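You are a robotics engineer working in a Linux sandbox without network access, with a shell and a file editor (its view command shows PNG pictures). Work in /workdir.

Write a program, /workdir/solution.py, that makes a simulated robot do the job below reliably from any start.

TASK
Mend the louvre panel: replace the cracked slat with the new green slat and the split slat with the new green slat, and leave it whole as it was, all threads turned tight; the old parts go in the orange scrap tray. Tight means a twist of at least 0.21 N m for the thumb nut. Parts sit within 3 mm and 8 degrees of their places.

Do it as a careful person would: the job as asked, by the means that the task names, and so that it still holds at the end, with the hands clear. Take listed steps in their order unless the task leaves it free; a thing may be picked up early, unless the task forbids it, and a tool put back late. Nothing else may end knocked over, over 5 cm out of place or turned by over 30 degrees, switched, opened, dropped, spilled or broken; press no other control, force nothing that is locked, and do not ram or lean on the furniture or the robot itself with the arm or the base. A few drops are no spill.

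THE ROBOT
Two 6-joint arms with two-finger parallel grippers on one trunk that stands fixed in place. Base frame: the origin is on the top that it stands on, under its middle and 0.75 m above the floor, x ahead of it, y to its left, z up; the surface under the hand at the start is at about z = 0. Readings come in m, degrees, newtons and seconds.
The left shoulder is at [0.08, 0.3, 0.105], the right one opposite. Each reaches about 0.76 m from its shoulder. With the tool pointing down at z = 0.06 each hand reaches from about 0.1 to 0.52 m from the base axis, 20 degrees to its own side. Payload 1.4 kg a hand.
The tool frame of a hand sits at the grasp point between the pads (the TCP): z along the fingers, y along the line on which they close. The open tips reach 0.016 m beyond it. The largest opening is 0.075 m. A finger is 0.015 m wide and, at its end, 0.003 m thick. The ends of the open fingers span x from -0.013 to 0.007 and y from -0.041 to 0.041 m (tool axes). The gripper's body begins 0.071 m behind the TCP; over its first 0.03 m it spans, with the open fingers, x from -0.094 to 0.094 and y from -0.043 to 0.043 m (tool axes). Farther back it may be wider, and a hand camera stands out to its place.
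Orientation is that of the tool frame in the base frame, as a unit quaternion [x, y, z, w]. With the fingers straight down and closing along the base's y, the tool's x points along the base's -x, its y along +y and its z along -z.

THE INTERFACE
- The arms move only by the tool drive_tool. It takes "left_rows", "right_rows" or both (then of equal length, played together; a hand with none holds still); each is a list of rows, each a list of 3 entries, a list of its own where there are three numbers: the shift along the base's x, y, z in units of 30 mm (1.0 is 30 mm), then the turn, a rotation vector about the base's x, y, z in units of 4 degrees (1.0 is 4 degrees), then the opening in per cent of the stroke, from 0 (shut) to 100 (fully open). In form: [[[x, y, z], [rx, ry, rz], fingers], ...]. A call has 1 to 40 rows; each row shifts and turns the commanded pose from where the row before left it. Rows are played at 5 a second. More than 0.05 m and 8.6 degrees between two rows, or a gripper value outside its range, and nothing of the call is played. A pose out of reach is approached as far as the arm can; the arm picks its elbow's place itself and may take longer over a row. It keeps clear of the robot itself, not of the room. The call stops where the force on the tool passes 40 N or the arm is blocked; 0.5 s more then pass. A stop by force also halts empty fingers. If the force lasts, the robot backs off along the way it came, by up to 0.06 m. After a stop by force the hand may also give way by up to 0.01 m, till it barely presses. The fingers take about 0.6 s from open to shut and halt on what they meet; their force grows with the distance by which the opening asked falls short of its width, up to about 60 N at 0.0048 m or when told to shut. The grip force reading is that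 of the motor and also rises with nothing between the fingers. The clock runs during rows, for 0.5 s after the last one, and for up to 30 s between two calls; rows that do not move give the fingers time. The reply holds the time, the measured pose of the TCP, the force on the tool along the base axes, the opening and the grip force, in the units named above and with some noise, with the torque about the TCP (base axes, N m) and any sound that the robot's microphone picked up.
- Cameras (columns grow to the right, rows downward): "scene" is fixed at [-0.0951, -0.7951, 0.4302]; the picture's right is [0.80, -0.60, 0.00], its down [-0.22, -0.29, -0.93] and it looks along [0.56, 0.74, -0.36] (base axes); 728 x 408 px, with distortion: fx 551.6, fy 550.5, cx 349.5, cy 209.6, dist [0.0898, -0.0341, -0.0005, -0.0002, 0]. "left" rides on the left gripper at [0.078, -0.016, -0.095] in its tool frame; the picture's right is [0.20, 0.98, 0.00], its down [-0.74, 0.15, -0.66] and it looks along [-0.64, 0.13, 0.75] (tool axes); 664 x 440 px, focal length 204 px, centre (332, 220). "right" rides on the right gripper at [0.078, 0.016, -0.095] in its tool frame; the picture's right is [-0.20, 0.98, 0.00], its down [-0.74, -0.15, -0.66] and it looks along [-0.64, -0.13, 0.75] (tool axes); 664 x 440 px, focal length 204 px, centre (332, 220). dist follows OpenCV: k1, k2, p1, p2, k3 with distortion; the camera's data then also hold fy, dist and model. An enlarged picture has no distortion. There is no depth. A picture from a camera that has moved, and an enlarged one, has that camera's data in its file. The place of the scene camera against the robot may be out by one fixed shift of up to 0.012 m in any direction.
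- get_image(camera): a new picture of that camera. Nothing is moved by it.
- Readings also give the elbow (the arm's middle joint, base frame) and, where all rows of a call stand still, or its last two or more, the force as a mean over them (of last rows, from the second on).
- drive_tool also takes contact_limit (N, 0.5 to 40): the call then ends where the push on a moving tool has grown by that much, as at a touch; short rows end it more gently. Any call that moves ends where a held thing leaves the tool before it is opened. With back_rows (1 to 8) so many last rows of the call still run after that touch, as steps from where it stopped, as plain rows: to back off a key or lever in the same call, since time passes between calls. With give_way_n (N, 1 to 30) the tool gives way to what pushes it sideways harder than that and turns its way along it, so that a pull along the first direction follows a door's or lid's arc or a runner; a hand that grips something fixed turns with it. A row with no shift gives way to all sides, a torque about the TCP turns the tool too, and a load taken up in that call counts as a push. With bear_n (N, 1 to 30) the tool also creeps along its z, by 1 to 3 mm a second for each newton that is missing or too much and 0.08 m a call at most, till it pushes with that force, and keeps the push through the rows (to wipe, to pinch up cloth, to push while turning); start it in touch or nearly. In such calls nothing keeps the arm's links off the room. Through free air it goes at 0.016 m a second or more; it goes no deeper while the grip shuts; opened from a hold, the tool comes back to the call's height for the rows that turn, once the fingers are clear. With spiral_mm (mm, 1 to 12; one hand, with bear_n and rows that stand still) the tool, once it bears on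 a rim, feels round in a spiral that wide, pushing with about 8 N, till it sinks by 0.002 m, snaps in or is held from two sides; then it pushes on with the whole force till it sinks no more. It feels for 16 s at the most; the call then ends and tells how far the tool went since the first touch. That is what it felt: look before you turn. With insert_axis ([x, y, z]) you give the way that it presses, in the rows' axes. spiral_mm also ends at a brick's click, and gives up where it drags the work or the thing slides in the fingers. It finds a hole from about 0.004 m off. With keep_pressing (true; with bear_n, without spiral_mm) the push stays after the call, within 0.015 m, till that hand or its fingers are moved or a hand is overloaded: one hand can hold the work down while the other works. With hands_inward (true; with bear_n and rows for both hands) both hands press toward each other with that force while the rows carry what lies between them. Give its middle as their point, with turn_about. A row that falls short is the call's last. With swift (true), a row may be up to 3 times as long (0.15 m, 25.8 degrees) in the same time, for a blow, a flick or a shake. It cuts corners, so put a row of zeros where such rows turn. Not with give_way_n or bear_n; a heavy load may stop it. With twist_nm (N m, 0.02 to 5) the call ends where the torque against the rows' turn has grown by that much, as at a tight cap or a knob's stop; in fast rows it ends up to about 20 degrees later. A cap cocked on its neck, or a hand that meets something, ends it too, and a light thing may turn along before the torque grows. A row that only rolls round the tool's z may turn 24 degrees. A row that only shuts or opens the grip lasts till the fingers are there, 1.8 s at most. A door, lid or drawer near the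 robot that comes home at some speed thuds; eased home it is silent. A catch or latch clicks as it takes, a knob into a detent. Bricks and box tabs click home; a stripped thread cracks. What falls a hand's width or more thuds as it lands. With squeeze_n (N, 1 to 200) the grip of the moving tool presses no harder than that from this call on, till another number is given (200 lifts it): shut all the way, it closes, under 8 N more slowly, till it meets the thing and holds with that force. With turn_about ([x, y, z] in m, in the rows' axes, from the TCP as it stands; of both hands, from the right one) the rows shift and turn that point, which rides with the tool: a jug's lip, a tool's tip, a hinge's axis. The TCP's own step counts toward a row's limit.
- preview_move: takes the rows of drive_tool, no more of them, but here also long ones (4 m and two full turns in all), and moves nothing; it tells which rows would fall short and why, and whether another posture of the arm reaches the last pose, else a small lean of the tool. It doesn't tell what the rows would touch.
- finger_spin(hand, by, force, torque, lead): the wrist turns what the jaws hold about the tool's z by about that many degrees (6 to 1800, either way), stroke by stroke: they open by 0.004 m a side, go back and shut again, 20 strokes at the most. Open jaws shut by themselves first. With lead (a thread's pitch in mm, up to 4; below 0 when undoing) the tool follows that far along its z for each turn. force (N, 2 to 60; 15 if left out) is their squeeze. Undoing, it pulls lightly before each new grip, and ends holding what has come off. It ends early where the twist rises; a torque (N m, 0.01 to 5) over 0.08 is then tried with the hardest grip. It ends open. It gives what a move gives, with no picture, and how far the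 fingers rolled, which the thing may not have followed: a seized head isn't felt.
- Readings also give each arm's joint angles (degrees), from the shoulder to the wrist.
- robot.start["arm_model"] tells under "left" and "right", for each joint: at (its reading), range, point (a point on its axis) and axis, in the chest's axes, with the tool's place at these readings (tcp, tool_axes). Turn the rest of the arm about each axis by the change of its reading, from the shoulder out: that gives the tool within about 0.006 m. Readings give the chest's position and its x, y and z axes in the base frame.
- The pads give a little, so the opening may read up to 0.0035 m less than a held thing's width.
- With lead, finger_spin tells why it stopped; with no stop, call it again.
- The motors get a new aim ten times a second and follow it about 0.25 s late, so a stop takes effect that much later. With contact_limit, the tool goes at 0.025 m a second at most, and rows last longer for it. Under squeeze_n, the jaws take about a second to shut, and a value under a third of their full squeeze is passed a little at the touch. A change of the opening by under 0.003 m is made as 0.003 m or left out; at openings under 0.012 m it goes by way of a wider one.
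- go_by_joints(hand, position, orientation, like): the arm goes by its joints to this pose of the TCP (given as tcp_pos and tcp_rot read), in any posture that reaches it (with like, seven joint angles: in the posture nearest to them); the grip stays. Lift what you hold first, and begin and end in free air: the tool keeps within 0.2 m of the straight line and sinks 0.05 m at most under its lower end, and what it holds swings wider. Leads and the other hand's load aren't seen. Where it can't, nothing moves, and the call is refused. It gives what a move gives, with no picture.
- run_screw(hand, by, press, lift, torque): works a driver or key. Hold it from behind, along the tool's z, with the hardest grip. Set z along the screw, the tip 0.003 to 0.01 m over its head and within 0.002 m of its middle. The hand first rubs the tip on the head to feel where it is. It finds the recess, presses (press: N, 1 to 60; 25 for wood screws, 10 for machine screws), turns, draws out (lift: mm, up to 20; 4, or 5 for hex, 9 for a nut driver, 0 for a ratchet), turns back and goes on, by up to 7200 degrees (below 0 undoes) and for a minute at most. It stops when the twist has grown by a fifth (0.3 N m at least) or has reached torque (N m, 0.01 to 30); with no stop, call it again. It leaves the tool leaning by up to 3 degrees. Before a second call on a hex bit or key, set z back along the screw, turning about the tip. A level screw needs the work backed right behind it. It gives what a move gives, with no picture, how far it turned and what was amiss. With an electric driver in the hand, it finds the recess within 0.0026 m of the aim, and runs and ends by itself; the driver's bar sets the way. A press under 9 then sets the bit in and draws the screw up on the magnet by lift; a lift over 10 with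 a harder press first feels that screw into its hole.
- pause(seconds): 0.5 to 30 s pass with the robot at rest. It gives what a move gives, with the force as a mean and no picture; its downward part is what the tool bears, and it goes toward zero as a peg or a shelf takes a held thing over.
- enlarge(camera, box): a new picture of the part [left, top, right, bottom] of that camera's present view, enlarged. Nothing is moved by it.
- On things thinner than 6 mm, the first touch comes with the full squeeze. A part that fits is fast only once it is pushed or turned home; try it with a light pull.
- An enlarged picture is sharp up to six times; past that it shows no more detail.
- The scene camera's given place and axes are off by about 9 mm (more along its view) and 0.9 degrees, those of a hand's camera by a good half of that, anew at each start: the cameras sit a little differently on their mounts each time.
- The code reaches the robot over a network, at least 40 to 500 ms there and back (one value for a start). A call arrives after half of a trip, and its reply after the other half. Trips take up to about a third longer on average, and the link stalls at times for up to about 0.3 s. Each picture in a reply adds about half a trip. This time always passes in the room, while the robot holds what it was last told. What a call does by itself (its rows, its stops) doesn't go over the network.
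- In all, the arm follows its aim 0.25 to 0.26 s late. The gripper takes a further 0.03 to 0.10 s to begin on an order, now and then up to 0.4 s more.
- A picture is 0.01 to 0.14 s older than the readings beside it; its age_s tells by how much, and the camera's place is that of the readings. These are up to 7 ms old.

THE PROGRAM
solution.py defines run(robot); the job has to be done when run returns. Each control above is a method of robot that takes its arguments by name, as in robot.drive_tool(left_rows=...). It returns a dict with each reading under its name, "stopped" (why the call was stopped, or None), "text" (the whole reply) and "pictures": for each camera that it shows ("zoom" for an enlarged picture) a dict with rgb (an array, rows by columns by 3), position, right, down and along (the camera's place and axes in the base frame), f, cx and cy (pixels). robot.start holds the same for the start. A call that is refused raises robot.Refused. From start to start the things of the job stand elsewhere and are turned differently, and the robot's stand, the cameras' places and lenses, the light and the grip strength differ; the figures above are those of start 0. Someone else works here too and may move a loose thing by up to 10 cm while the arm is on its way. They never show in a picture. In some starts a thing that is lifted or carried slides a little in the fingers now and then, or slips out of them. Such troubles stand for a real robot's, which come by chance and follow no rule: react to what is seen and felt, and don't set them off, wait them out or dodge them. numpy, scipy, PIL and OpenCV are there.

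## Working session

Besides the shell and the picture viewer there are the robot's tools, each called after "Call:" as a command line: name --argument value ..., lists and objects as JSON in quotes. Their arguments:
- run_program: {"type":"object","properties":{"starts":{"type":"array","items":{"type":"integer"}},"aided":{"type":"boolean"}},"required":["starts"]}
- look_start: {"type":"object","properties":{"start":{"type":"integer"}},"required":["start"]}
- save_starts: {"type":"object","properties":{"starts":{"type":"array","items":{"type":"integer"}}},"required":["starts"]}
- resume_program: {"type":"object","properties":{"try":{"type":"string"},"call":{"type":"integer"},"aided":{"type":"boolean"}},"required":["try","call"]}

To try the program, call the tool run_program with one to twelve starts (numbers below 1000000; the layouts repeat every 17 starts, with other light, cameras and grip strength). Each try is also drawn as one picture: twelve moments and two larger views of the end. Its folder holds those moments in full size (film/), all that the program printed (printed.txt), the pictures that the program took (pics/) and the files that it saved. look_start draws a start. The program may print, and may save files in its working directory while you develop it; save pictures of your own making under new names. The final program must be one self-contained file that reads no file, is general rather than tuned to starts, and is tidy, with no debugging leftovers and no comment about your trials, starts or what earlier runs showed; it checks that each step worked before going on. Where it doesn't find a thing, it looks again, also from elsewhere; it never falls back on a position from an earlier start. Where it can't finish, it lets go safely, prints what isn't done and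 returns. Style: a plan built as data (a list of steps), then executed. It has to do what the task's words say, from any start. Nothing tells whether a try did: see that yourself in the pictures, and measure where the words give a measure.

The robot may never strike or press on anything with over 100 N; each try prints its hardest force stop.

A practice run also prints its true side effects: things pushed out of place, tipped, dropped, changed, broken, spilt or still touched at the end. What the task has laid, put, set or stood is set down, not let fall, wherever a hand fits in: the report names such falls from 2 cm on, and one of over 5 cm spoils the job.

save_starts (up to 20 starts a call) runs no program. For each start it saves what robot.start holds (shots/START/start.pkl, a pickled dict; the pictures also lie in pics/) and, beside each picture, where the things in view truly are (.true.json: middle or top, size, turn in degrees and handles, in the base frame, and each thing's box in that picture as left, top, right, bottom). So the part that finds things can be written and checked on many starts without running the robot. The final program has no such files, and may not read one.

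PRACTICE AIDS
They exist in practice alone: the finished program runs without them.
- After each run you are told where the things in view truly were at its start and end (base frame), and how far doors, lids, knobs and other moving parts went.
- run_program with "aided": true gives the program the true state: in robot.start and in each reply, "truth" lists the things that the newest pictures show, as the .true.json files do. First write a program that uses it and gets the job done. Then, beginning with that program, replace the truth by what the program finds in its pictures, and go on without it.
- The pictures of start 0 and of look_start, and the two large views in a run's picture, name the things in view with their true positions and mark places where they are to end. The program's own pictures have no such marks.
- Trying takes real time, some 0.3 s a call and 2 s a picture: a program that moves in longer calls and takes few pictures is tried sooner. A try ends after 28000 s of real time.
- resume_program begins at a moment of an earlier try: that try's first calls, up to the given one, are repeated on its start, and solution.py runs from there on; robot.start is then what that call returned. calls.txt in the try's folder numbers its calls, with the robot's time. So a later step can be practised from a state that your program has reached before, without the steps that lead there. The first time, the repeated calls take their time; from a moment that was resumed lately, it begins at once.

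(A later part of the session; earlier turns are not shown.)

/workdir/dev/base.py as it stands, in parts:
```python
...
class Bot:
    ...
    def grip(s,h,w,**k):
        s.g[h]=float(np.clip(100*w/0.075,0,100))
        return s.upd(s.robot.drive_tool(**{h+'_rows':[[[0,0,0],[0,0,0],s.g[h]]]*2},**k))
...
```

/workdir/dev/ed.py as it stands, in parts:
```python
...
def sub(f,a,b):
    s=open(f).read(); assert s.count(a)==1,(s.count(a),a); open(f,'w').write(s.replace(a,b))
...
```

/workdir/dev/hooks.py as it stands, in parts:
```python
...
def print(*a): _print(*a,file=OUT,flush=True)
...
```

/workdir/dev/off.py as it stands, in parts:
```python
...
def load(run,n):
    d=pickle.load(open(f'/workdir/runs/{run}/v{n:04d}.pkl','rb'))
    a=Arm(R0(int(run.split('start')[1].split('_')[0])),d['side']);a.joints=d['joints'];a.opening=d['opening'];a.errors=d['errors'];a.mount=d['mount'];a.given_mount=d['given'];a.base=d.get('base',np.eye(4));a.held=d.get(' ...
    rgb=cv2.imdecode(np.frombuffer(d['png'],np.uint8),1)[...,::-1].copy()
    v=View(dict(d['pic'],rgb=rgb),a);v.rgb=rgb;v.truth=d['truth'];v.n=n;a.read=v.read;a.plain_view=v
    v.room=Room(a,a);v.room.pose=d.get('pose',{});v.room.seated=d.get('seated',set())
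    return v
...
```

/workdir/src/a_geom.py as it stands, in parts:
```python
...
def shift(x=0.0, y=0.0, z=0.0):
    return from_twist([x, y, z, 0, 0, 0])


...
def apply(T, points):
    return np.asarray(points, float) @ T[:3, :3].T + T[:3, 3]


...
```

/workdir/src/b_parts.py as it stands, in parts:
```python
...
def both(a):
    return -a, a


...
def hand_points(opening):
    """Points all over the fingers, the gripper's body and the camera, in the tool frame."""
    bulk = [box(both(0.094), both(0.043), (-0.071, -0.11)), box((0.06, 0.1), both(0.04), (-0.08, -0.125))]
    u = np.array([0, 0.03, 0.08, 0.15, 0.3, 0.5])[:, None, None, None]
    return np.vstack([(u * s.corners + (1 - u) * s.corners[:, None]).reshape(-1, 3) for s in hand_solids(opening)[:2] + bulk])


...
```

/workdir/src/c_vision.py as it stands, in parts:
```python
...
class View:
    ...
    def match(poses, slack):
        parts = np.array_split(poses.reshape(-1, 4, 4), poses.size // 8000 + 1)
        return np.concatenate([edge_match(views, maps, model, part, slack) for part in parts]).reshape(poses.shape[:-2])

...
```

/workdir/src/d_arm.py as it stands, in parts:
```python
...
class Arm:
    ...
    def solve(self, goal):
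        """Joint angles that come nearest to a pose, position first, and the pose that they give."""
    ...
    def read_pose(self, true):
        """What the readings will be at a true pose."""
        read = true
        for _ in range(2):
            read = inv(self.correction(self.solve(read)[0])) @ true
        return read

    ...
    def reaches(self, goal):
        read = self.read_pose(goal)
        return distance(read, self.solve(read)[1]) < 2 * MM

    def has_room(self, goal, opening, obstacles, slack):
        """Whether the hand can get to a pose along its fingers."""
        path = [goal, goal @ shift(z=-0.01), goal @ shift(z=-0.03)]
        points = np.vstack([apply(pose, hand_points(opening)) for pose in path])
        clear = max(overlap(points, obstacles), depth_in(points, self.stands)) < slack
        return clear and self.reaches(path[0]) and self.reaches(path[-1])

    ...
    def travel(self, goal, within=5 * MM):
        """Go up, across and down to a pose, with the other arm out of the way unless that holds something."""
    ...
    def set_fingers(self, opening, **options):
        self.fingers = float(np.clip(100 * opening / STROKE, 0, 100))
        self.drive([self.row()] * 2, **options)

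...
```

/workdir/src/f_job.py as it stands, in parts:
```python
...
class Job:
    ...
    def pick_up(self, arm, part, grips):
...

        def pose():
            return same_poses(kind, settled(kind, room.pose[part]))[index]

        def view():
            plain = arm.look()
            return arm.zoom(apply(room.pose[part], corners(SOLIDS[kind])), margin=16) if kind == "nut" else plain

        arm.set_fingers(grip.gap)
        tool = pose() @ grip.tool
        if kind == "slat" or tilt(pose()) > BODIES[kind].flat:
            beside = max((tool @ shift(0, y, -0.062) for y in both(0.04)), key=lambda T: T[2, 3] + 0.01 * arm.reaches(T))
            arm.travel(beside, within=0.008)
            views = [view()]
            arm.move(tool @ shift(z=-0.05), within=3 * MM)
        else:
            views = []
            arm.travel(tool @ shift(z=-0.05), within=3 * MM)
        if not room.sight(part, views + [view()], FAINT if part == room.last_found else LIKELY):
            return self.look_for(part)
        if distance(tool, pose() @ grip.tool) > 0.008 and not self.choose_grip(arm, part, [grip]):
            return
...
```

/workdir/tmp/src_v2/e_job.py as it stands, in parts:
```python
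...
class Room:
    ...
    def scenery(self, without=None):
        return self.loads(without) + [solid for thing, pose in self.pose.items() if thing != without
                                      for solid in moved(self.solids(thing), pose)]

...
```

```bash
cd /workdir && cat src/e_room.py; cat mk.py; cat dev/ed.py dev/off.py
```

```text
# ---------------------------------------------------------------- finding things

NEAR, FAR = -1, 1
FRAME, TRAY, REST = ("frame", 0), ("tray", 0), ("rest", 0)
NEW_SLATS = [("slat", "new 0"), ("slat", "new 1")]
SLOTS = [shift(0, y, REST_Z) for y in both(0.031)]
SEATS = {**{("nut", s): shift(s * STUD_X, 0, STRIP_TOP) for s in both(1)},
         **{("strip", s): flat(s * STUD_X, 0, 90, RAIL_TOP) for s in both(1)},
         **{("slat", i): shift(0, y, SLAT_Z) for i, y in enumerate(SLAT_Y)}}
SOLIDS = {"frame": frame_solids(), "tray": tray_solids(), "rest": rest_solids(),
          "nut": nut_solids(), "strip": strip_solids(), "slat": slat_solids()}
SEATED_SOLIDS = {**SOLIDS, "nut": plain_nut_solids()}
FOOTPRINTS = {"frame": (0.105, 0.15), "tray": (0.115, 0.075), "rest": (0.1, 0.065),
              "nut": (0.014, 0.014), "strip": (0.148, 0.0145), "slat": (0.086, 0.022)}

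# How a thing shows from above: its colour, its pattern at some heights, and its pose over that pattern.
Look = namedtuple("Look", "tell patches heights yaws pose")
LOOKS = {
    "frame": Look(is_green, [(0.125, 0.17, -1), (0.105, 0.15, 1), (0.075, 0.124, 0)], [0.002, STRIP_TOP],
                  range(-60, 61, 4), shift()),
    "tray": Look(is_orange, [(0.135, 0.095, -1), (0.115, 0.075, 1)], [0.002, 0.03], range(-88, 91, 2), shift()),
    "strip": Look(is_green, [(0.165, 0.026, -1), (0.148, 0.0145, 1)], [0.008], range(-90, 90, 3), shift()),
    "nut": Look(is_brass, [(0.021, 0.021, -1), (0.016, 0.016, 0), (0.011, 0.011, 1)], [0.014], [0], shift()),
    "slat": Look(is_green, [(0.1, 0.034, -1), (0.086, 0.022, 0), (0.073, 0.02, 1)], [0.009], range(-88, 91, 4),
                 shift(z=0.0075) @ turn(x=90 - SLAT_LEAN)),
    "racked slat": Look(is_green, [(0.1, 0.032, -1), (0.086, 0.022, 0), (0.073, 0.012, 1)], [REST_Z], range(-60, 61, 4),
                        shift(z=REST_Z)),
}

# How a loose part can lie: axes through its middle with z across its flat side, the turns about them that leave
# it the same, the attitudes that a fall leaves it in, the spread of a fall, and the tilt that still counts as flat.
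Body = namedtuple("Body", "axes same attitudes spread flat")
BODIES = {
    "nut": Body(shift(z=0.0098), [turn(z=a + b) for a in (0, 90, 30, -30, 60, -60) for b in (0, 180)],
                [turn(), turn(x=180), turn(x=90), turn(x=-90), turn(y=90), turn(y=-90)], (18, 18, 18, 20, 20, 20), 18),
    "strip": Body(shift(z=0.005), [turn(), turn(x=180), turn(z=180), turn(y=180)],
                  [turn(), turn(), turn(x=90)], (25, 22, 18, 12, 6, 12), 4),
    "slat": Body(turn(x=SLAT_LEAN - 90), [turn(), turn(x=180)],
                 [turn(), turn(x=55), turn(x=-55)], (18, 18, 18, 20, 6, 12), 20),
}
SURE, LIKELY, FAINT = 0.55, 0.35, 0.15
CLEAR_OUTLINE = 0.018
CELL = 0.004
TABLE = np.dstack([*np.mgrid[0.06:0.5:CELL, -0.56:0.56:CELL], np.zeros((110, 280))])
LOOKOUT, ELBOW_ROOM, ARM_FOOT = 0.19, 0.09, 0.045
LOOKS_ROUND = ((0, 0, 0.14), (-0.04, -0.07, 0.2), (0.04, 0.07, 0.2), (0, -0.16, 0.35), (0, 0.16, 0.35))


def settled(kind, pose):
    """The pose of a loose part, made flat if it is nearly so; a nut gets a level x axis."""
    body = BODIES[kind]
    T = pose @ body.axes
    if kind == "nut":
        across = np.cross(UP, T[:3, 2]) if body.flat < tilt(T) < 180 - body.flat else np.array([1.0, 0, 0])
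        T = T @ turn(z=np.degrees(np.arctan2(across @ T[:3, 1], across @ T[:3, 0])))
    up = T[2, :3]
    nearest = np.sign(up) * (np.abs(up) == np.abs(up).max())
    if up @ nearest > np.cos(np.radians(body.flat)):
        T = T @ turn(*np.degrees(np.cross(nearest, up)))
    return T @ inv(body.axes)


def same_poses(kind, pose):
    body = BODIES[kind]
    return [pose @ body.axes @ T @ inv(body.axes) for T in body.same]


def overhead(arm, x, y, z):
    """The hand pointing down over a place, or over the nearest one where it and its load keep clear of the arm."""
    shoulder_x, shoulder_y = arm.pivots[0, :2]
    load = np.linalg.norm(apply(arm.in_hand, corners(SOLIDS[arm.held[0]])), axis=1).max() if arm.held else 0
    room = ELBOW_ROOM + max(load, 0.07)
    nearest = max(0.17, shoulder_x + np.sqrt(max(room ** 2 - (y - shoulder_y) ** 2, 0)))
    poses = [flat(a, y, 0, z) @ DOWN for a in np.linspace(np.clip(x, nearest, 0.43), nearest, 8)]
    return next((pose for pose in poses if arm.reaches(pose)), poses[-1])


class Room:
    """What is known of the table: the poses of things, what sits in the frame, and where the top is bare."""

    def __init__(self, right, left):
        self.right, self.left = right, left
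        self.pose = {}
        self.astray, self.last_found = {}, None
        self.seated = set(SEATS)
        self.bare = np.zeros(TABLE.shape[:2], bool)

    def solids(self, thing):
        parts = sorted(self.seated) if thing == FRAME else []
        return SOLIDS[thing[0]] + [solid for part in parts for solid in moved(SEATED_SOLIDS[part[0]], SEATS[part])]

    def loads(self, without=None):
        """What the hands hold; for a part that is held out to be taken, the hand that holds it."""
        solids = []
        for arm in (self.right, self.left):
            if arm.held in self.pose:
                solids += moved(hand_solids(arm.opening), arm.tool)
            elif arm.held not in (None, without):
                solids += moved(SOLIDS[arm.held[0]], arm.tool @ arm.in_hand)
        return solids

    def scenery(self, without=None):
        return self.loads(without) + [solid for thing, pose in self.pose.items() if thing != without
                                      for solid in moved(self.solids(thing), pose)]

    def survey(self, arm, x, y, height=LOOKOUT):
        """Look down on a place from high up, and note where the table is bare."""
        arm.travel(overhead(arm, min(x - 0.08, 0.3), y, height), within=0.02)
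        view = arm.look()
        colours, seen = view.colours(TABLE, self.scenery())
        self.bare[seen] = is_bare(colours[seen])
        return view

    def candidates(self, view, thing, look, around, reach, count=4):
        """Poses [(share, pose)] at which a thing may be seen, the best fitting first."""
        known = [pose[:2, 3] for other, pose in self.pose.items() if other != thing and other[0] == thing[0]]
        fits = []
        for score, place in search(view, look, around, reach, self.loads(), count):
            if score > 0.3 and all(np.linalg.norm(place[:2, 3] - other) > 0.02 for other in known):
                spread = (12, 12, 12, 5, 5, 5) if thing == FRAME else (8, 8, 4, 12 if thing[0] == "slat" else 2, 2, 4)
                pose, share = fit([view], self.solids(thing), place @ look.pose, spread, self.scenery(thing), (12, 8, 4, 3, 1.5))
                fits.append((share, pose))
                if share > SURE:
                    break
        return sorted(fits, key=lambda found: -found[0])

    def find(self, arm, thing, around, look):
        """Look for a thing from above, first around a place and then from elsewhere."""
        self.pose.pop(thing, None)
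        for dx, dy, reach in LOOKS_ROUND:
            view = self.survey(arm, around[0] + dx, around[1] + dy)
            for share, pose in self.candidates(view, thing, look, around, reach)[:1]:
                if share > LIKELY:
                    self.pose[thing] = pose
                    return
        raise Failed(f"a {thing[0]} is not to be seen")

    def find_tray(self):
        """The tray is told by its colour, and from beside it, where a held slat does not hide it."""
        around = self.pose.get(TRAY, flat(0.3, 0.36))[:2, 3]
        for dx, dy, reach in LOOKS_ROUND * 2:
            view = self.survey(self.left, around[0] + dx + 0.03, max(around[1] + dy - 0.18, 0), 0.14)
            score, pose = search(view, LOOKS["tray"], around, reach, self.loads(), 1)[0]
            print("DEV tray %.2f" % score, fmt(pose))
            if score > 0.4:
                if np.linalg.norm(pose[:2, 3] - around) < 0.03:
                    self.pose[TRAY] = pose
                    return
                around = pose[:2, 3]
        raise Failed("the tray is not to be seen")

    def find_rest(self, around):
        """Find the new slats that are still on the rest, and the rest under them."""
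        racked = [slat for slat in NEW_SLATS if REST not in self.pose or slat in self.pose]
        for thing in racked + [REST]:
            self.pose.pop(thing, None)
        for slat in racked:
            self.find(self.left, slat, around, LOOKS["racked slat"])
        for slat, pose in zip(racked, sorted((self.pose[slat] for slat in racked), key=lambda pose: pose[1, 3])):
            self.pose[slat], self.pose[REST] = pose, level(pose @ inv(SLOTS[NEW_SLATS.index(slat)]))

    def sight(self, thing, views, enough=FAINT):
        """Bring a thing's pose up to date from close by; False if it is not where it was."""
        kind, before, others = thing[0], self.pose[thing], self.scenery(thing)
        spread = (5, 5, 3, 1, 1, 3)
        if kind == "slat":
            spread = (5, 5, 3, 4, 2, 3)
        elif kind in BODIES:
            before = settled(kind, before)
        else:
            before = level(before)
        pose, share = fit(views, self.solids(thing), before, spread, others)
        if share < SURE and kind in BODIES:
            sought, sought_share, outline = seek(views, SOLIDS[kind], LOOKS[kind].tell, [before], (8, 8, 6, 5, 3, 3), others)
            if kind == "nut" and outline > CLEAR_OUTLINE and share < enough:
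                sought_share = 1.0
            pose, share = max((pose, share), (sought, sought_share), key=lambda found: found[1])
        seen = share > SURE or (share > enough and distance(before, pose, lever=FOOTPRINTS[kind][0]) < 5 * MM)
        if seen:
            self.pose[thing] = pose
        return seen

    def arm_for(self, pose):
        return self.right if pose[1, 3] < 0.08 else self.left

    def places_to_search(self, kind, last):
        """Where a part was last, and then wherever its colour shows."""
        yield level(last)
        x, y = last[:2, 3]
        for dx, dy, reach in LOOKS_ROUND:
            view = self.survey(self.arm_for(shift(x, y + dy)), x + dx, y + dy)
            for score, place in search(view, LOOKS[kind], (x, y), reach, self.scenery(), 2):
                if score > 0.25:
                    yield place

    def views_round(self, kind, place):
        """Three enlarged views of a place, with the things under it brought up to date."""
        arm, (x, y) = self.arm_for(place), place[:2, 3]
        half = np.add(FOOTPRINTS[kind], 0.045)
        window, wide, close = apply(place, [(a, b, 0.02) for a in both(half[0]) for b in both(half[1])]), [], []
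        for dx, dy in ((-0.06, 0), (0, -0.05), (0, 0.05)):
            arm.travel(overhead(arm, x + dx, y + dy, 0.115), within=0.01)
            wide.append(arm.look())
            close.append(arm.zoom(window))
        for thing in (FRAME, REST, TRAY):
            if np.linalg.norm(self.pose[thing][:2, 3] - (x, y)) < 0.25:
                pose, share = fit(wide, self.solids(thing), level(self.pose[thing]), (5, 5, 3, 1, 1, 3), self.scenery(thing))
                if share > FAINT:
                    self.pose[thing] = pose
        return close

    def locate(self, part):
        """Find a part that has gone astray, however it lies."""
        kind, body = part[0], BODIES[part[0]]
        solids = moved(SOLIDS[kind], inv(body.axes))
        found = []
        for place in self.places_to_search(kind, self.astray[part]):
            views = self.views_round(kind, place)
            guesses = [raised(place, 0.022) @ attitude for attitude in body.attitudes]
            pose, share, outline = seek(views, solids, LOOKS[kind].tell, guesses, body.spread, self.scenery())
            rests = overlap(apply(raised(pose, -0.007), edge_points(solids, 0.003)[0]), self.scenery()) > 0
            plain = outline > CLEAR_OUTLINE and (share > FAINT or kind == "nut")
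            if plain or (rests and outline * share > 0.003):
                found.append((outline, pose))
            if plain or len(found) > 1:
                break
        if not found:
            raise Failed(f"a {kind} is not to be seen")
        del self.astray[part]
        self.last_found = part
        self.pose[part] = min(same_poses(kind, max(found, key=lambda entry: entry[0])[1] @ inv(body.axes)), key=tilt)
        self.note_if_seated(part)

    def sits_in(self, seat, pose):
        kind = seat[0]
        offs = [to_twist(inv(self.pose[FRAME] @ SEATS[seat]) @ T) for T in same_poses(kind, pose)]
        if kind == "nut":
            return np.linalg.norm(offs[0][:2]) < 3 * MM and offs[0][2] < 0.011 and tilt(pose) < 15
        ends = FOOTPRINTS[kind][0]
        slack = 2.5 * MM
        return any((np.abs(off) < (3.5 * MM, slack, slack, 0.15, slack / ends, slack / ends)).all() for off in offs)

    def note_if_seated(self, part):
        for seat in set(SEATS) - self.seated:
            if seat[0] == part[0] and self.sits_in(seat, self.pose[part]):
                self.seated.add(seat)
                del self.pose[part]
                return

    def free_spots(self, footprint, wish, room):
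        """Level poses at which a footprint has bare table around it, those with room and near a wished one first."""
        free = self.bare & (TABLE[..., 0] > self.right.pivots[0, 0] + ARM_FOOT)
        for thing, pose in self.pose.items():
            free &= (np.abs(apply(inv(level(pose)), TABLE)[..., :2]) > FOOTPRINTS[thing[0]]).any(-1)
        clearance = cv2.distanceTransform(np.uint8(free), cv2.DIST_L2, 5) * CELL
        radius = int(np.hypot(*footprint) / CELL) + 1
        cells = np.dstack([*np.mgrid[-radius:radius + 1, -radius:radius + 1] * CELL, np.zeros((2 * radius + 1,) * 2)])
        away = np.linalg.norm(TABLE[..., :2] - wish[:2, 3], axis=-1)
        yaws, scores = heading(wish) + np.array([0, -8, 8, -16, 16]), []
        for yaw in yaws:
            covered = (np.abs(apply(turn(z=-yaw), cells)[..., :2]) <= footprint).all(-1)
            least = cv2.erode(clearance, np.uint8(covered), borderValue=0)
            scores.append(np.where(least > 0, np.minimum(least, room) - 0.08 * away - 1e-4 * abs(yaw - yaws[0]), -1))
        scores = np.array(scores)
        while scores.max() > -1:
            k, i, j = np.unravel_index(scores.argmax(), scores.shape)
            yield flat(*TABLE[i, j, :2], yaws[k])
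            scores[:, np.linalg.norm(TABLE - TABLE[i, j], axis=-1) < 0.015] = -1
"""mk.py [run call] [last=N] [extra.py]: build a development solution.py;  mk.py final: the finished one"""
import sys,glob,base64,ast,re
a=sys.argv[1:]; s=''.join(open(f).read() for f in sorted(glob.glob('src/*.py')))
if a==['final']:
    s=''.join(l for l in s.splitlines(True) if not l.strip().startswith('print("DEV'))
    assert 'DEV' not in s
else:
    last=[x for x in a if x.startswith('last=')]; extra=[x for x in a if x.endswith('.py')]; a=[x for x in a if x not in last+extra]
    res=(int(a[1]),base64.b64encode(open(f'runs/{a[0]}/state_{int(a[1]):04d}.pkl','rb').read()).decode()) if a else None
    s+='\n'+open('dev/hooks.py').read()+''.join(open(f).read() for f in extra)+f'RESUME={res!r}\nLAST={last[0][5:] if last else None}\n'+open('dev/run.py').read()
ast.parse(s); open('solution.py','w').write(s)
G,B,V,A,R,J,P=['/workdir/src/'+n+'.py' for n in('a_geom','b_parts','c_vision','d_arm','e_room','f_job','g_plan')]
def sub(f,a,b):
    s=open(f).read(); assert s.count(a)==1,(s.count(a),a); open(f,'w').write(s.replace(a,b))
def between(f,a,b,new):
    s=open(f).read(); assert s.count(a)==1,(s.count(a),a); i=s.index(a); j=s.index(b,i); open(f,'w').write(s[:i]+new+s[j:])
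"""offline helpers: load the sources and saved views"""
import glob,pickle,sys
src=''.join(open(f).read() for f in sorted(glob.glob('/workdir/src/*.py')))
exec(compile(src,'src','exec'))
np.set_printoptions(precision=4,suppress=True,linewidth=170)
class R0:
    def __init__(s,n): s.start=pickle.load(open(f'/workdir/shots/{n%17}/start.pkl','rb'))
def load(run,n):
    d=pickle.load(open(f'/workdir/runs/{run}/v{n:04d}.pkl','rb'))
    a=Arm(R0(int(run.split('start')[1].split('_')[0])),d['side']);a.joints=d['joints'];a.opening=d['opening'];a.errors=d['errors'];a.mount=d['mount'];a.given_mount=d['given'];a.base=d.get('base',np.eye(4));a.held=d.get('held');a.in_hand=d.get('in_hand')
    rgb=cv2.imdecode(np.frombuffer(d['png'],np.uint8),1)[...,::-1].copy()
    v=View(dict(d['pic'],rgb=rgb),a);v.rgb=rgb;v.truth=d['truth'];v.n=n;a.read=v.read;a.plain_view=v
    v.room=Room(a,a);v.room.pose=d.get('pose',{});v.room.seated=d.get('seated',set())
    return v
def fmt(T):
    t=to_twist(T); return '[%.1f %.1f %.1f | %.2f %.2f %.2f]'%(*(t[:3]*1000),*np.degrees(t[3:]))
def fmt6(t): return '[%.1f %.1f %.1f | %.2f %.2f %.2f]'%(*(t[:3]*1000),*np.degrees(t[3:]))
def overlay(view,solids,pose,others=(),sc=2,im=None):
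    if im is None: im=cv2.resize(view.rgb,None,fx=sc,fy=sc,interpolation=cv2.INTER_CUBIC)
    _,px,_,g=model_edges(view,solids,others,pose)
    for (u,v),s in zip(px*sc,g): cv2.circle(im,(int(u),int(v)),1 if sc>1 else 0,(255,255,255) if s else (255,0,255),-1)
    return im
def save(f,im): cv2.imwrite(f,np.ascontiguousarray(im[...,::-1]))
def grid(ims,cols):
    ims=list(ims)
    while len(ims)%cols: ims.append(ims[0]*0)
    return np.vstack([np.hstack(ims[i:i+cols]) for i in range(0,len(ims),cols)])
def whole(nuts=(-1,1),strips=(-1,1),slats=range(6)):
    S=frame_solids()
    for i in slats: S+=moved(slat_solids(),shift(0,SLAT_Y[i],SLAT_Z))
    for s in strips: S+=moved(strip_solids(),shift(s*STUD_X,0,RAIL_TOP))
    for s in nuts: S+=moved(nut_solids(),shift(s*STUD_X,0,STRIP_TOP))
    return S
def rectify(v,F,cx,cy,z,half=.022,res=.0001,ticks=True):
    s=np.arange(-half,half,res)
    Y,X=np.meshgrid(cy-s,cx-s)   # up = +X, left = +Y
    P=apply(inv(v.camera)@F,np.dstack([X,Y,np.full_like(X,z)]))
    im=cv2.remap(v.rgb,np.float32(v.pixels(P)-.5),None,cv2.INTER_CUBIC)
    im=np.uint8(np.clip((im/255.)**.8*255,0,255))
    if ticks:
        for m in range(int((cx-half)*1000)+1,int((cx+half)*1000)+1):
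            r=int(round((cx+half-m/1000)/res))
            cv2.line(im,(0,r),(12 if m%5==0 else 5,r),(255,255,255),1)
            if m%5==0:
                cv2.putText(im,str(m),(14,r+4),0,.35,(255,255,0),1)
                for n in range(int((cy-half)*1000)+1,int((cy+half)*1000)+1):
                    if n%5==0: cv2.circle(im,(int(round((cy+half-n/1000)/res)),r),1,(255,0,255),-1)
        for n in range(int((cy-half)*1000)+1,int((cy+half)*1000)+1):
            c=int(round((cy+half-n/1000)/res))
            cv2.line(im,(c,0),(c,12 if n%5==0 else 5),(255,255,255),1)
            if n%5==0: cv2.putText(im,str(n),(c-10,24),0,.35,(255,255,0),1)
    return im
```

```bash
cd /workdir && ls runs/029_start108 | head -20; grep -n -i "second new slat" -A14 runs/029_start108/printed.txt | cut -c1-220 | head -50; cat dev/hooks.py | head -80
```

```text
calls.txt
f0003_001.jpg
f0003_002.jpg
f0003_003.jpg
f0003_004.jpg
f0003_005.jpg
f0003_006.jpg
f0003_007.jpg
f0003_008.jpg
f0003_009.jpg
f0013_010.jpg
f0015_011.jpg
f0017_012.jpg
f0019_013.jpg
f0021_014.jpg
f0023_015.jpg
f0025_016.jpg
f0027_017.jpg
f0038_018.jpg
f0038_019.jpg
import pickle, time
np.set_printoptions(precision=4,suppress=True,linewidth=170)
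DEV={'n':0,'truth':None,'calls':0}
LOG=open('log.txt','w'); OUT=open('out.txt','w'); _print=print
def print(*a): _print(*a,file=OUT,flush=True)
class Spy:
    def __init__(s,robot):
        s._r=robot; s.start=dict(robot.start); s.start['pictures']={**{k:dict(position=[0,0,0],right=[1,0,0],down=[0,1,0],along=[0,0,1]) for k in('left','right')},**s.start.get('pictures',{})}; DEV['last']=s.start; DEV['clock']=s.start['clock']; s.Refused=robot.Refused; DEV['truth']=robot.start.get('truth')
    def __getattr__(s,k):
        f=getattr(s._r,k)
        def g(**a):
            r=f(**a); DEV['calls']+=1
            if r.get('truth'): DEV['truth']=r['truth']
            if 'clock' in r: DEV['clock']=r['clock']
            skip=('left_','right_','clock','chest','taken','right joints','left joints')
            ls=[l for l in r['text'].split('\n') if not l.startswith(skip) and 'f, cx and cy' not in l and l.strip()]
            ls=[l.replace('the force on the tool changed by as much as was asked; the commanded pose now lies on the row\'s line, as far along as the tool got','TOUCH') for l in ls]
            if k=='drive_tool':
                sd='right' if 'right_rows' in a else 'left'
                LOG.write('#%d t=%.1f %s n=%d %s pos %s F %s T %s open %.1f grip %.0f %s\n'%(DEV['calls'],r['clock'],sd,len(a[sd+'_rows']),{x:y for x,y in a.items() if 'rows' not in x},np.round(np.array(r[sd+'_tcp_pos'])*1000,1),r[sd+'_ft_force'],r[sd+'_torque'],r[sd+'_opening']*1000,r[sd+'_grasp_force'],' | '.join(ls))); LOG.flush()
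            if ls: print('   #%d %s %s'%(DEV['calls'],k,' | '.join(ls)[:500]))
            if k in('get_image','enlarge'): DEV['rgb']=list(r['pictures'].values())[0]['rgb']
            DEV['last']=r
            return r
        return g
_vinit=View.__init__
def _vi(self,picture,arm):
    _vinit(self,picture,arm); self.n=DEV['calls']; self.truth=DEV['truth']
    d=dict(png=cv2.imencode('.png',np.asarray(picture['rgb'])[...,::-1])[1].tobytes(),pic={k:v for k,v in picture.items() if k!='rgb'},side=arm.side,joints=arm.joints,opening=arm.opening,errors=arm.errors,mount=arm.mount,given=arm.given_mount,base=arm.base,truth=DEV['truth'],held=arm.held,in_hand=arm.in_hand,pose=dict(DEV['job'].room.pose),seated=set(DEV['job'].room.seated))
    d['astray']=dict(DEV['job'].room.astray); pickle.dump(d,open('v%04d.pkl'%self.n,'wb'))
View.__init__=_vi
def fmt(T):
    t=to_twist(T); return '[%.1f %.1f %.1f | %.2f %.2f %.2f]'%(*(t[:3]*1000),*np.degrees(t[3:]))
def fmt6(t): return '[%.1f %.1f %.1f | %.2f %.2f %.2f]'%(*(t[:3]*1000),*np.degrees(t[3:]))
def truth(name):
    return [(t['centre'],t['yaw'],t['tilt']) for t in (DEV['truth'] or []) if name in t['name'] and 'centre' in t]
def overlay(view,solids,pose,others=(),sc=2):
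    im=cv2.resize(np.uint8(view.image),None,fx=sc,fy=sc,interpolation=cv2.INTER_CUBIC)
    _,px,_,g=model_edges(view,solids,others,pose)
    for (u,v),s in zip(px*sc,g): cv2.circle(im,(int(u),int(v)),1,(255,255,255) if s else (255,0,255),-1)
    return im
_fit=fit
def fit(views,solids,guess,spread,others=(),*a,**k):
    pose,share=_fit(views,solids,guess,spread,others,*a,**k)
    if DEV.get('quiet'): return pose,share
    print('   fit',[v.n for v in views],len(solids),fmt(pose),'moved',fmt(inv(guess)@pose),'%.2f'%share)
    for v in views:
        DEV['n']+=1
        cv2.imwrite('f%04d_%03d.jpg'%(v.n,DEV['n']),overlay(v,solids,pose,others)[...,::-1],[1,85])
    return pose,share
_seek=seek
def seek(views,solids,tell,guesses,spread,others):
    DEV['quiet']=True; pose,share,sup=_seek(views,solids,tell,guesses,spread,others); DEV['quiet']=False
    pickle.dump(([v.n for v in views],[s.__dict__ for s in solids],tell.__name__,guesses,spread,[s.__dict__ for s in others],pose),open('s%04d.pkl'%views[-1].n,'wb'))
    for v in views:
        DEV['n']+=1
        cv2.imwrite('f%04d_%03d_seek.jpg'%(v.n,DEV['n']),overlay(v,solids,pose,others)[...,::-1],[1,85])
    return pose,share,sup
```

```bash
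cd /workdir && grep -n -i "second new slat" -A24 runs/029_start108/out.txt | cut -c1-200 | head -50; cat dev/run.py
```

```text
230:=== step 11 put in the second new slat: call 573, clock 870, real 1098
231-> choose_grip right ('slat', 'new 1') #573
232-  grip ('[-15.0 -12.7 15.1 | 40.00 -0.00 -0.00]', 0.016, 0) part [339.6 216.5 28.5 | -0.18 0.38 9.43]
233-> pick_up right ('slat', 'new 1') #573
234-> choose_grip right ('slat', 'new 1') #573
235-  grip ('[-15.0 -12.7 15.1 | 40.00 -0.00 -0.00]', 0.016, 0) part [339.6 216.5 28.5 | -0.18 0.38 9.43]
236-   fit [578, 580] 3 [334.7 222.6 27.7 | 5.08 0.13 9.58] moved [-3.8 6.8 -0.8 | 5.22 -0.68 0.17] 0.15
237-DEV seek [578, 580] [('0.033 0.36', '[335.8 227.5 19.8 | 3.87 -1.30 8.98]'), ('0.030 0.20', '[335.7 227.2 20.4 | 3.91 -1.14 8.96]'), ('0.021 0.07', '[346.5 230.5 17.9 | 3.41 2.51 10.89]')]
238-> look_for ('slat', 'new 1') #580
239-   fit [584] 3 [342.2 186.0 1.2 | 0.07 -0.17 9.63] moved [0.7 -0.6 1.2 | 0.05 -0.18 0.15] 0.85
240-> locate ('slat', 'new 1') #584
241-   fit [586, 589, 592] 3 [341.1 187.3 -1.8 | -0.02 -0.04 9.39] moved [-0.8 1.4 -1.8 | -0.02 -0.04 -0.24] 0.84
242-   fit [586, 589, 592] 5 [313.9 367.3 1.7 | -0.84 0.62 -0.77] moved [-0.1 -0.9 1.7 | -0.85 0.60 1.23] 0.76
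243-DEV seek [587, 590, 593] [('0.097 0.40', '[336.5 217.2 27.2 | 130.40 10.88 4.70]'), ('0.095 0.51', '[335.7 217.1 27.3 | -49.08 -4.11 8.81]'), ('0.093 0.34', '[335.2 217.0 27.2 | 130.48 10.88 4.71]
244-  located ('slat', 'new 1') [336.5 217.2 27.2 | 0.76 0.27 9.45] in frame [-26.0 401.4 31.3 | 1.17 -0.28 14.43] []
245-> choose_grip right ('slat', 'new 1') #593
246-  grip ('[-15.0 -12.7 15.1 | 40.00 -0.00 -0.00]', 0.016, 0) part [336.5 217.2 27.2 | 0.76 0.27 9.45]
247-> pick_up right ('slat', 'new 1') #593
248-> choose_grip right ('slat', 'new 1') #593
249-  grip ('[-15.0 -12.7 15.1 | 40.00 -0.00 -0.00]', 0.016, 0) part [336.5 217.2 27.2 | 0.76 0.27 9.45]
250-   fit [597, 600] 3 [336.3 225.5 23.1 | 3.54 -0.73 9.28] moved [1.1 8.1 -4.2 | 2.68 -1.22 -0.15] 0.42
251-DEV seek [597, 600] [('0.039 0.39', '[324.1 225.2 19.9 | 3.58 -2.90 8.15]'), ('0.033 0.30', '[323.3 224.6 20.8 | 3.58 -1.76 8.74]'), ('0.031 0.27', '[338.3 226.5 21.9 | 3.71 -3.80 7.68]')]
252-> look_for ('slat', 'new 1') #600
253-   fit [604] 3 [342.2 186.2 1.1 | 0.02 -0.11 9.56] moved [0.9 -1.3 1.1 | 0.01 -0.11 0.17] 0.80
254-> locate ('slat', 'new 1') #604
import base64,traceback
KEEP=('errors','mount','given_mount','fingers','base')
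def _dump(job,k):
    st={'step':k,'job':{n:v for n,v in job.__dict__.items() if n not in('right','left','room','obstacles')},'room':{n:v for n,v in job.room.__dict__.items() if n not in('right','left')},
        'arms':{s:{n:v for n,v in getattr(job,s).__dict__.items() if n in KEEP} for s in('right','left')}}
    pickle.dump(st,open('state_%04d.pkl'%DEV['calls'],'wb'))
def _trace(cls,*names):
    for n in names:
        def w(self,*a,_f=getattr(cls,n),_n=n,**k):
            print('>',_n,*[x.side if isinstance(x,Arm) else x for x in a if isinstance(x,(Arm,str)) or isinstance(x,tuple) and isinstance(x[0],str)],'#%d'%DEV['calls'])
            r=_f(self,*a,**k)
            if _n=='choose_grip': print('  grip',r and (fmt(r[0].tool@DOWN),r[0].gap,r[1]),'part',fmt(self.room.pose[a[1]]))
            if _n=='locate': print('  located',a[0],a[0] in self.pose and fmt(self.pose[a[0]]),'in frame',a[0] in self.pose and fmt(inv(self.pose[FRAME])@self.pose[a[0]]),truth(a[0][0])[:0])
            return r
        setattr(cls,n,w)
_trace(Job,'choose_grip','pick_up','look_for','take_out','shift_fallen','push_clear','put_away','put_in','lay_down','unscrew'); _trace(Room,'locate','find')
def run(robot):
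    robot=Spy(robot); job=Job(robot); first=0; t0=time.time(); DEV['job']=job
    if RESUME:
        DEV['calls']=RESUME[0]; st=pickle.loads(base64.b64decode(RESUME[1])); first=st['step']; job.__dict__.update(st['job']); job.room.__dict__.update(st['room'])
        for s in st['arms']: getattr(job,s).__dict__.update(st['arms'][s])
    for k,(name,step,*args) in list(enumerate(PLAN))[first:LAST]:
        _dump(job,k); DEV['step']=k; print('=== step %d %s: call %d, clock %.0f, real %.0f'%(k,name,DEV['calls'],DEV['clock'],time.time()-t0))
        for attempt in range(ATTEMPTS):
            try:
                if attempt or job.room.astray: job.take_stock(); _dump(job,k)
                step(job,*args); break
            except (Failed,robot.Refused) as e:
                print('TROUBLE',e,'#%d'%DEV['calls']); _print(k,str(e)[:60],DEV['calls'])
        else:
            print('FAILED'); _print('FAILED',name); job.give_up(); return
    _dump(job,k+1); print('=== end: call %d, clock %.0f, real %.0f'%(DEV['calls'],DEV['clock'],time.time()-t0))
    print({k:fmt(v) for k,v in job.room.pose.items()})
```

```bash
cd /workdir && cat > tmp/bes.py <<'E'
import re,glob,sys
sys.path.insert(0,'dev')
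from off import *
for d in sorted(glob.glob('runs/029_*')):
    run=d[5:]; L=open(d+'/out.txt').read().split('\n')
    seen=set()
    for i,l in enumerate(L):
        m=re.match(r"> pick_up (\w+) \('slat', (.*)\) #",l)
        if not m or (m[1],m[2]) in seen: continue
        seen.add((m[1],m[2]))
        for k in L[i+1:i+5]:
            f=re.match(r"   fit \[(\d+), (\d+)\].* (\S+)$",k)
            if f:
                a,b=load(run,int(f[1])),load(run,int(f[2]))
                arm=a.arm; arm.partner=arm; arm.held=None
                part=('slat',eval(m[2]))
                tool=b.tool@shift(z=0.05)
                out=[]
                for y in both(0.04):
                    T=tool@shift(0,y,-0.062)
                    j,_=arm.solve(arm.read_pose(T))
                    pts=apply(T,hand_points(a.opening))
                    out.append('z%.3f el%.0f r%d room%d low%.3f'%(T[2,3],np.degrees(j[2]),arm.reaches(T),arm.has_room(T,a.opening,a.room.scenery(),0),pts[:,2].min()))
                print(run[9:],m[1][0],m[2],'elb %.0f %.0f'%(np.degrees(a.joints[2]),np.degrees(b.joints[2])),f[3],out)
                break
print(np.degrees(arm.limits))
E
python3 tmp/bes.py
```

```text
108 l 4 elb 72 85 0.57 ['z0.078 el72 r1 room1 low0.061', 'z0.078 el91 r1 room1 low0.061']
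108 r 'new 0' elb 51 66 0.42 ['z0.066 el75 r1 room1 low0.045', 'z0.116 el52 r1 room1 low0.096']
108 l 1 elb 65 79 0.62 ['z0.077 el66 r1 room1 low0.060', 'z0.078 el84 r1 room1 low0.061']
108 r 'new 1' elb 24 48 0.15 ['z0.064 el63 r1 room1 low0.044', 'z0.116 el14 r1 room1 low0.095']
111 l 4 elb 70 84 0.07 ['z0.076 el70 r1 room1 low0.059', 'z0.077 el92 r1 room1 low0.060']
111 r 'new 0' elb 73 83 0.63 ['z0.069 el92 r1 room1 low0.048', 'z0.119 el71 r1 room1 low0.098']
111 l 1 elb 73 87 0.10 ['z0.078 el73 r1 room1 low0.061', 'z0.078 el94 r1 room1 low0.061']
111 r 'new 1' elb 55 70 0.56 ['z0.068 el82 r1 room1 low0.048', 'z0.119 el54 r1 room1 low0.099']
114 l 4 elb 67 81 0.20 ['z0.076 el68 r1 room1 low0.059', 'z0.077 el87 r1 room1 low0.060']
114 r 'new 0' elb 84 95 0.51 ['z0.068 el106 r1 room1 low0.048', 'z0.120 el83 r1 room1 low0.099']
114 l 1 elb 67 81 0.03 ['z0.078 el68 r1 room1 low0.061', 'z0.078 el87 r1 room1 low0.061']
114 r 'new 1' elb 64 78 0.67 ['z0.067 el91 r1 room1 low0.046', 'z0.119 el63 r1 room1 low0.098']
115 l 4 elb 70 79 0.49 ['z0.079 el69 r1 room1 low0.062', 'z0.079 el83 r1 room1 low0.062']
115 r 'new 0' elb 93 105 0.75 ['z0.065 el116 r1 room1 low0.044', 'z0.117 el94 r1 room1 low0.096']
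115 l 1 elb 66 78 0.62 ['z0.076 el68 r1 room1 low0.059', 'z0.076 el82 r1 room1 low0.059']
115 r 'new 1' elb 73 87 0.61 ['z0.068 el100 r1 room1 low0.047', 'z0.119 el74 r1 room1 low0.099']
116 l 4 elb 73 86 0.53 ['z0.079 el73 r1 room1 low0.062', 'z0.079 el93 r1 room1 low0.062']
116 r 'new 0' elb 66 76 0.49 ['z0.067 el84 r1 room1 low0.047', 'z0.119 el65 r1 room1 low0.098']
116 l 1 elb 70 85 0.10 ['z0.077 el71 r1 room1 low0.061', 'z0.078 el92 r1 room1 low0.061']
116 r 'new 1' elb 43 60 0.16 ['z0.066 el72 r1 room1 low0.045', 'z0.118 el43 r1 room1 low0.097']
117 l 4 elb 68 60 0.17 ['z0.078 el43 r0 room0 low0.062', 'z0.078 el67 r1 room1 low0.062']
117 r 'new 0' elb 62 76 0.71 ['z0.070 el86 r1 room1 low0.049', 'z0.121 el64 r1 room1 low0.100']
117 l 1 elb 67 60 0.00 ['z0.078 el43 r0 room0 low0.061', 'z0.078 el67 r1 room1 low0.061']
117 r 'new 1' elb 36 58 0.47 ['z0.065 el72 r1 room1 low0.044', 'z0.117 el38 r1 room1 low0.096']
118 l 4 elb 67 80 0.51 ['z0.079 el68 r1 room1 low0.062', 'z0.079 el86 r1 room1 low0.062']
118 r 'new 0' elb 80 90 0.59 ['z0.065 el100 r1 room1 low0.045', 'z0.116 el79 r1 room1 low0.096']
118 l 1 elb 68 81 0.19 ['z0.078 el69 r1 room1 low0.061', 'z0.078 el87 r1 room1 low0.061']
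118 r 'new 1' elb 63 76 0.58 ['z0.063 el88 r1 room1 low0.043', 'z0.115 el61 r1 room1 low0.094']
119 l 4 elb 87 100 0.18 ['z0.078 el88 r1 room1 low0.061', 'z0.079 el106 r1 room1 low0.061']
119 r 'new 0' elb 92 104 0.57 ['z0.066 el115 r1 room1 low0.045', 'z0.116 el92 r1 room1 low0.096']
119 l 1 elb 88 100 0.28 ['z0.077 el88 r1 room1 low0.060', 'z0.077 el107 r1 room1 low0.060']
119 r 'new 1' elb 74 88 0.36 ['z0.068 el101 r1 room1 low0.048', 'z0.120 el74 r1 room1 low0.099']
120 l 4 elb 57 72 0.14 ['z0.080 el57 r1 room1 low0.063', 'z0.080 el79 r1 room1 low0.063']
120 r 'new 0' elb 54 68 0.83 ['z0.068 el76 r1 room1 low0.048', 'z0.118 el55 r1 room1 low0.098']
120 l 1 elb 56 71 0.18 ['z0.079 el56 r1 room1 low0.062', 'z0.079 el78 r1 room1 low0.062']
120 r 'new 1' elb 40 57 0.38 ['z0.065 el69 r1 room1 low0.045', 'z0.117 el39 r1 room1 low0.097']
121 l 4 elb 70 83 0.65 ['z0.077 el69 r1 room1 low0.060', 'z0.078 el89 r1 room1 low0.060']
121 r 'new 0' elb 64 76 0.69 ['z0.068 el85 r1 room1 low0.048', 'z0.119 el64 r1 room1 low0.099']
121 l 1 elb 68 82 0.06 ['z0.077 el69 r1 room1 low0.060', 'z0.078 el88 r1 room1 low0.060']
121 r 'new 1' elb 45 63 0.55 ['z0.063 el75 r1 room1 low0.043', 'z0.115 el46 r1 room1 low0.094']
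125 l 4 elb 68 80 0.05 ['z0.078 el68 r1 room1 low0.061', 'z0.078 el85 r1 room1 low0.061']
125 r 'new 0' elb 47 64 0.48 ['z0.066 el74 r1 room1 low0.046', 'z0.116 el49 r1 room1 low0.096']
125 l 1 elb 66 79 0.17 ['z0.078 el66 r1 room1 low0.061', 'z0.078 el84 r1 room1 low0.061']
125 r 'new 1' elb 18 48 0.05 ['z0.064 el62 r1 room1 low0.044', 'z0.115 el14 r1 room0 low0.095']
128 l 4 elb 72 86 0.18 ['z0.078 el72 r1 room1 low0.061', 'z0.079 el93 r1 room1 low0.062']
128 r 'new 0' elb 75 86 0.61 ['z0.068 el95 r1 room1 low0.048', 'z0.120 el74 r1 room1 low0.099']
128 l 1 elb 73 88 0.29 ['z0.077 el74 r1 room1 low0.059', 'z0.077 el95 r1 room1 low0.060']
128 r 'new 1' elb 59 72 0.64 ['z0.064 el84 r1 room1 low0.043', 'z0.116 el58 r1 room1 low0.095']
[[-148.  173.]
 [ -88.  118.]
 [   2.  175.]
 [ -88.   88.]
 [   2.  178.]
 [-118.  118.]]
```

```bash
cd /workdir && cp -r src tmp/src_029 && python3 - <<'E'
import sys; sys.path.insert(0,'dev')
from ed import *
sub(A,'''    def has_room(self, goal, opening, obstacles, slack):
''','''    def stretched(self, goal):
        """Whether a pose leaves the elbow nearly straight, where the calibration is poor."""
        return self.solve(self.read_pose(goal))[0][2] < np.radians(45)

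    def has_room(self, goal, opening, obstacles, slack):
''')
sub(J,'''            beside = max((tool @ shift(0, y, -0.062) for y in both(0.04)), key=lambda T: T[2, 3] + 0.01 * arm.reaches(T))
            arm.travel(beside, within=0.008)
''','''            arm.travel(max((tool @ shift(0, y, -0.062) for y in both(0.04)), key=merit), within=0.008)
''')
sub(J,'''        arm.set_fingers(grip.gap)
        tool = pose() @ grip.tool
''','''        def merit(viewpoint):
            easy = arm.has_room(viewpoint, grip.gap, room.scenery(), 0) and not arm.stretched(viewpoint)
            return easy, viewpoint[2, 3] + 0.01 * arm.reaches(viewpoint)

        arm.set_fingers(grip.gap)
        tool = pose() @ grip.tool
''')
E
grep -n "def overlap" -A12 src/a_geom.py src/b_parts.py; grep -n "def depth_in" -A8 src/*.py; python3 mk.py last=12 && python3 dev/dry.py 2>&1 | tail -5
```

```text
src/a_geom.py:177:def overlap(points, solids):
src/a_geom.py-178-    """How deep the deepest of some points lies in the table or in one of the solids."""
src/a_geom.py-179-    low = points[points[:, 2] < max([0] + [s.corners[:, 2].max() for s in solids])]
src/a_geom.py-180-    return max(-points[:, 2].min(), depth_in(low, solids))
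src/a_geom.py-181-
src/a_geom.py-182-
src/a_geom.py-183-def edge_points(solids, spacing):
src/a_geom.py-184-    """Points along the edges of solids, each with its direction, its two faces' normals and its edge's smoothness."""
src/a_geom.py-185-    found = []
src/a_geom.py-186-    for solid in solids:
src/a_geom.py-187-        for a, b, f, g, smooth in solid.edges:
src/a_geom.py-188-            start, along = solid.corners[a], solid.corners[b] - solid.corners[a]
src/a_geom.py-189-            n = max(1, round(np.linalg.norm(along) / spacing))
src/a_geom.py:172:def depth_in(points, solids):
src/a_geom.py-173-    """How deep the deepest of some points lies in one of the solids; below zero, about how far they keep clear."""
src/a_geom.py-174-    return max([-1] + [(s.offsets - points @ s.normals.T).min(1).max(initial=-1) for s in solids])
src/a_geom.py-175-
src/a_geom.py-176-
src/a_geom.py-177-def overlap(points, solids):
src/a_geom.py-178-    """How deep the deepest of some points lies in the table or in one of the solids."""
src/a_geom.py-179-    low = points[points[:, 2] < max([0] + [s.corners[:, 2].max() for s in solids])]
src/a_geom.py-180-    return max(-points[:, 2].min(), depth_in(low, solids))
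dry run ended, clock 763.6000000000233
```

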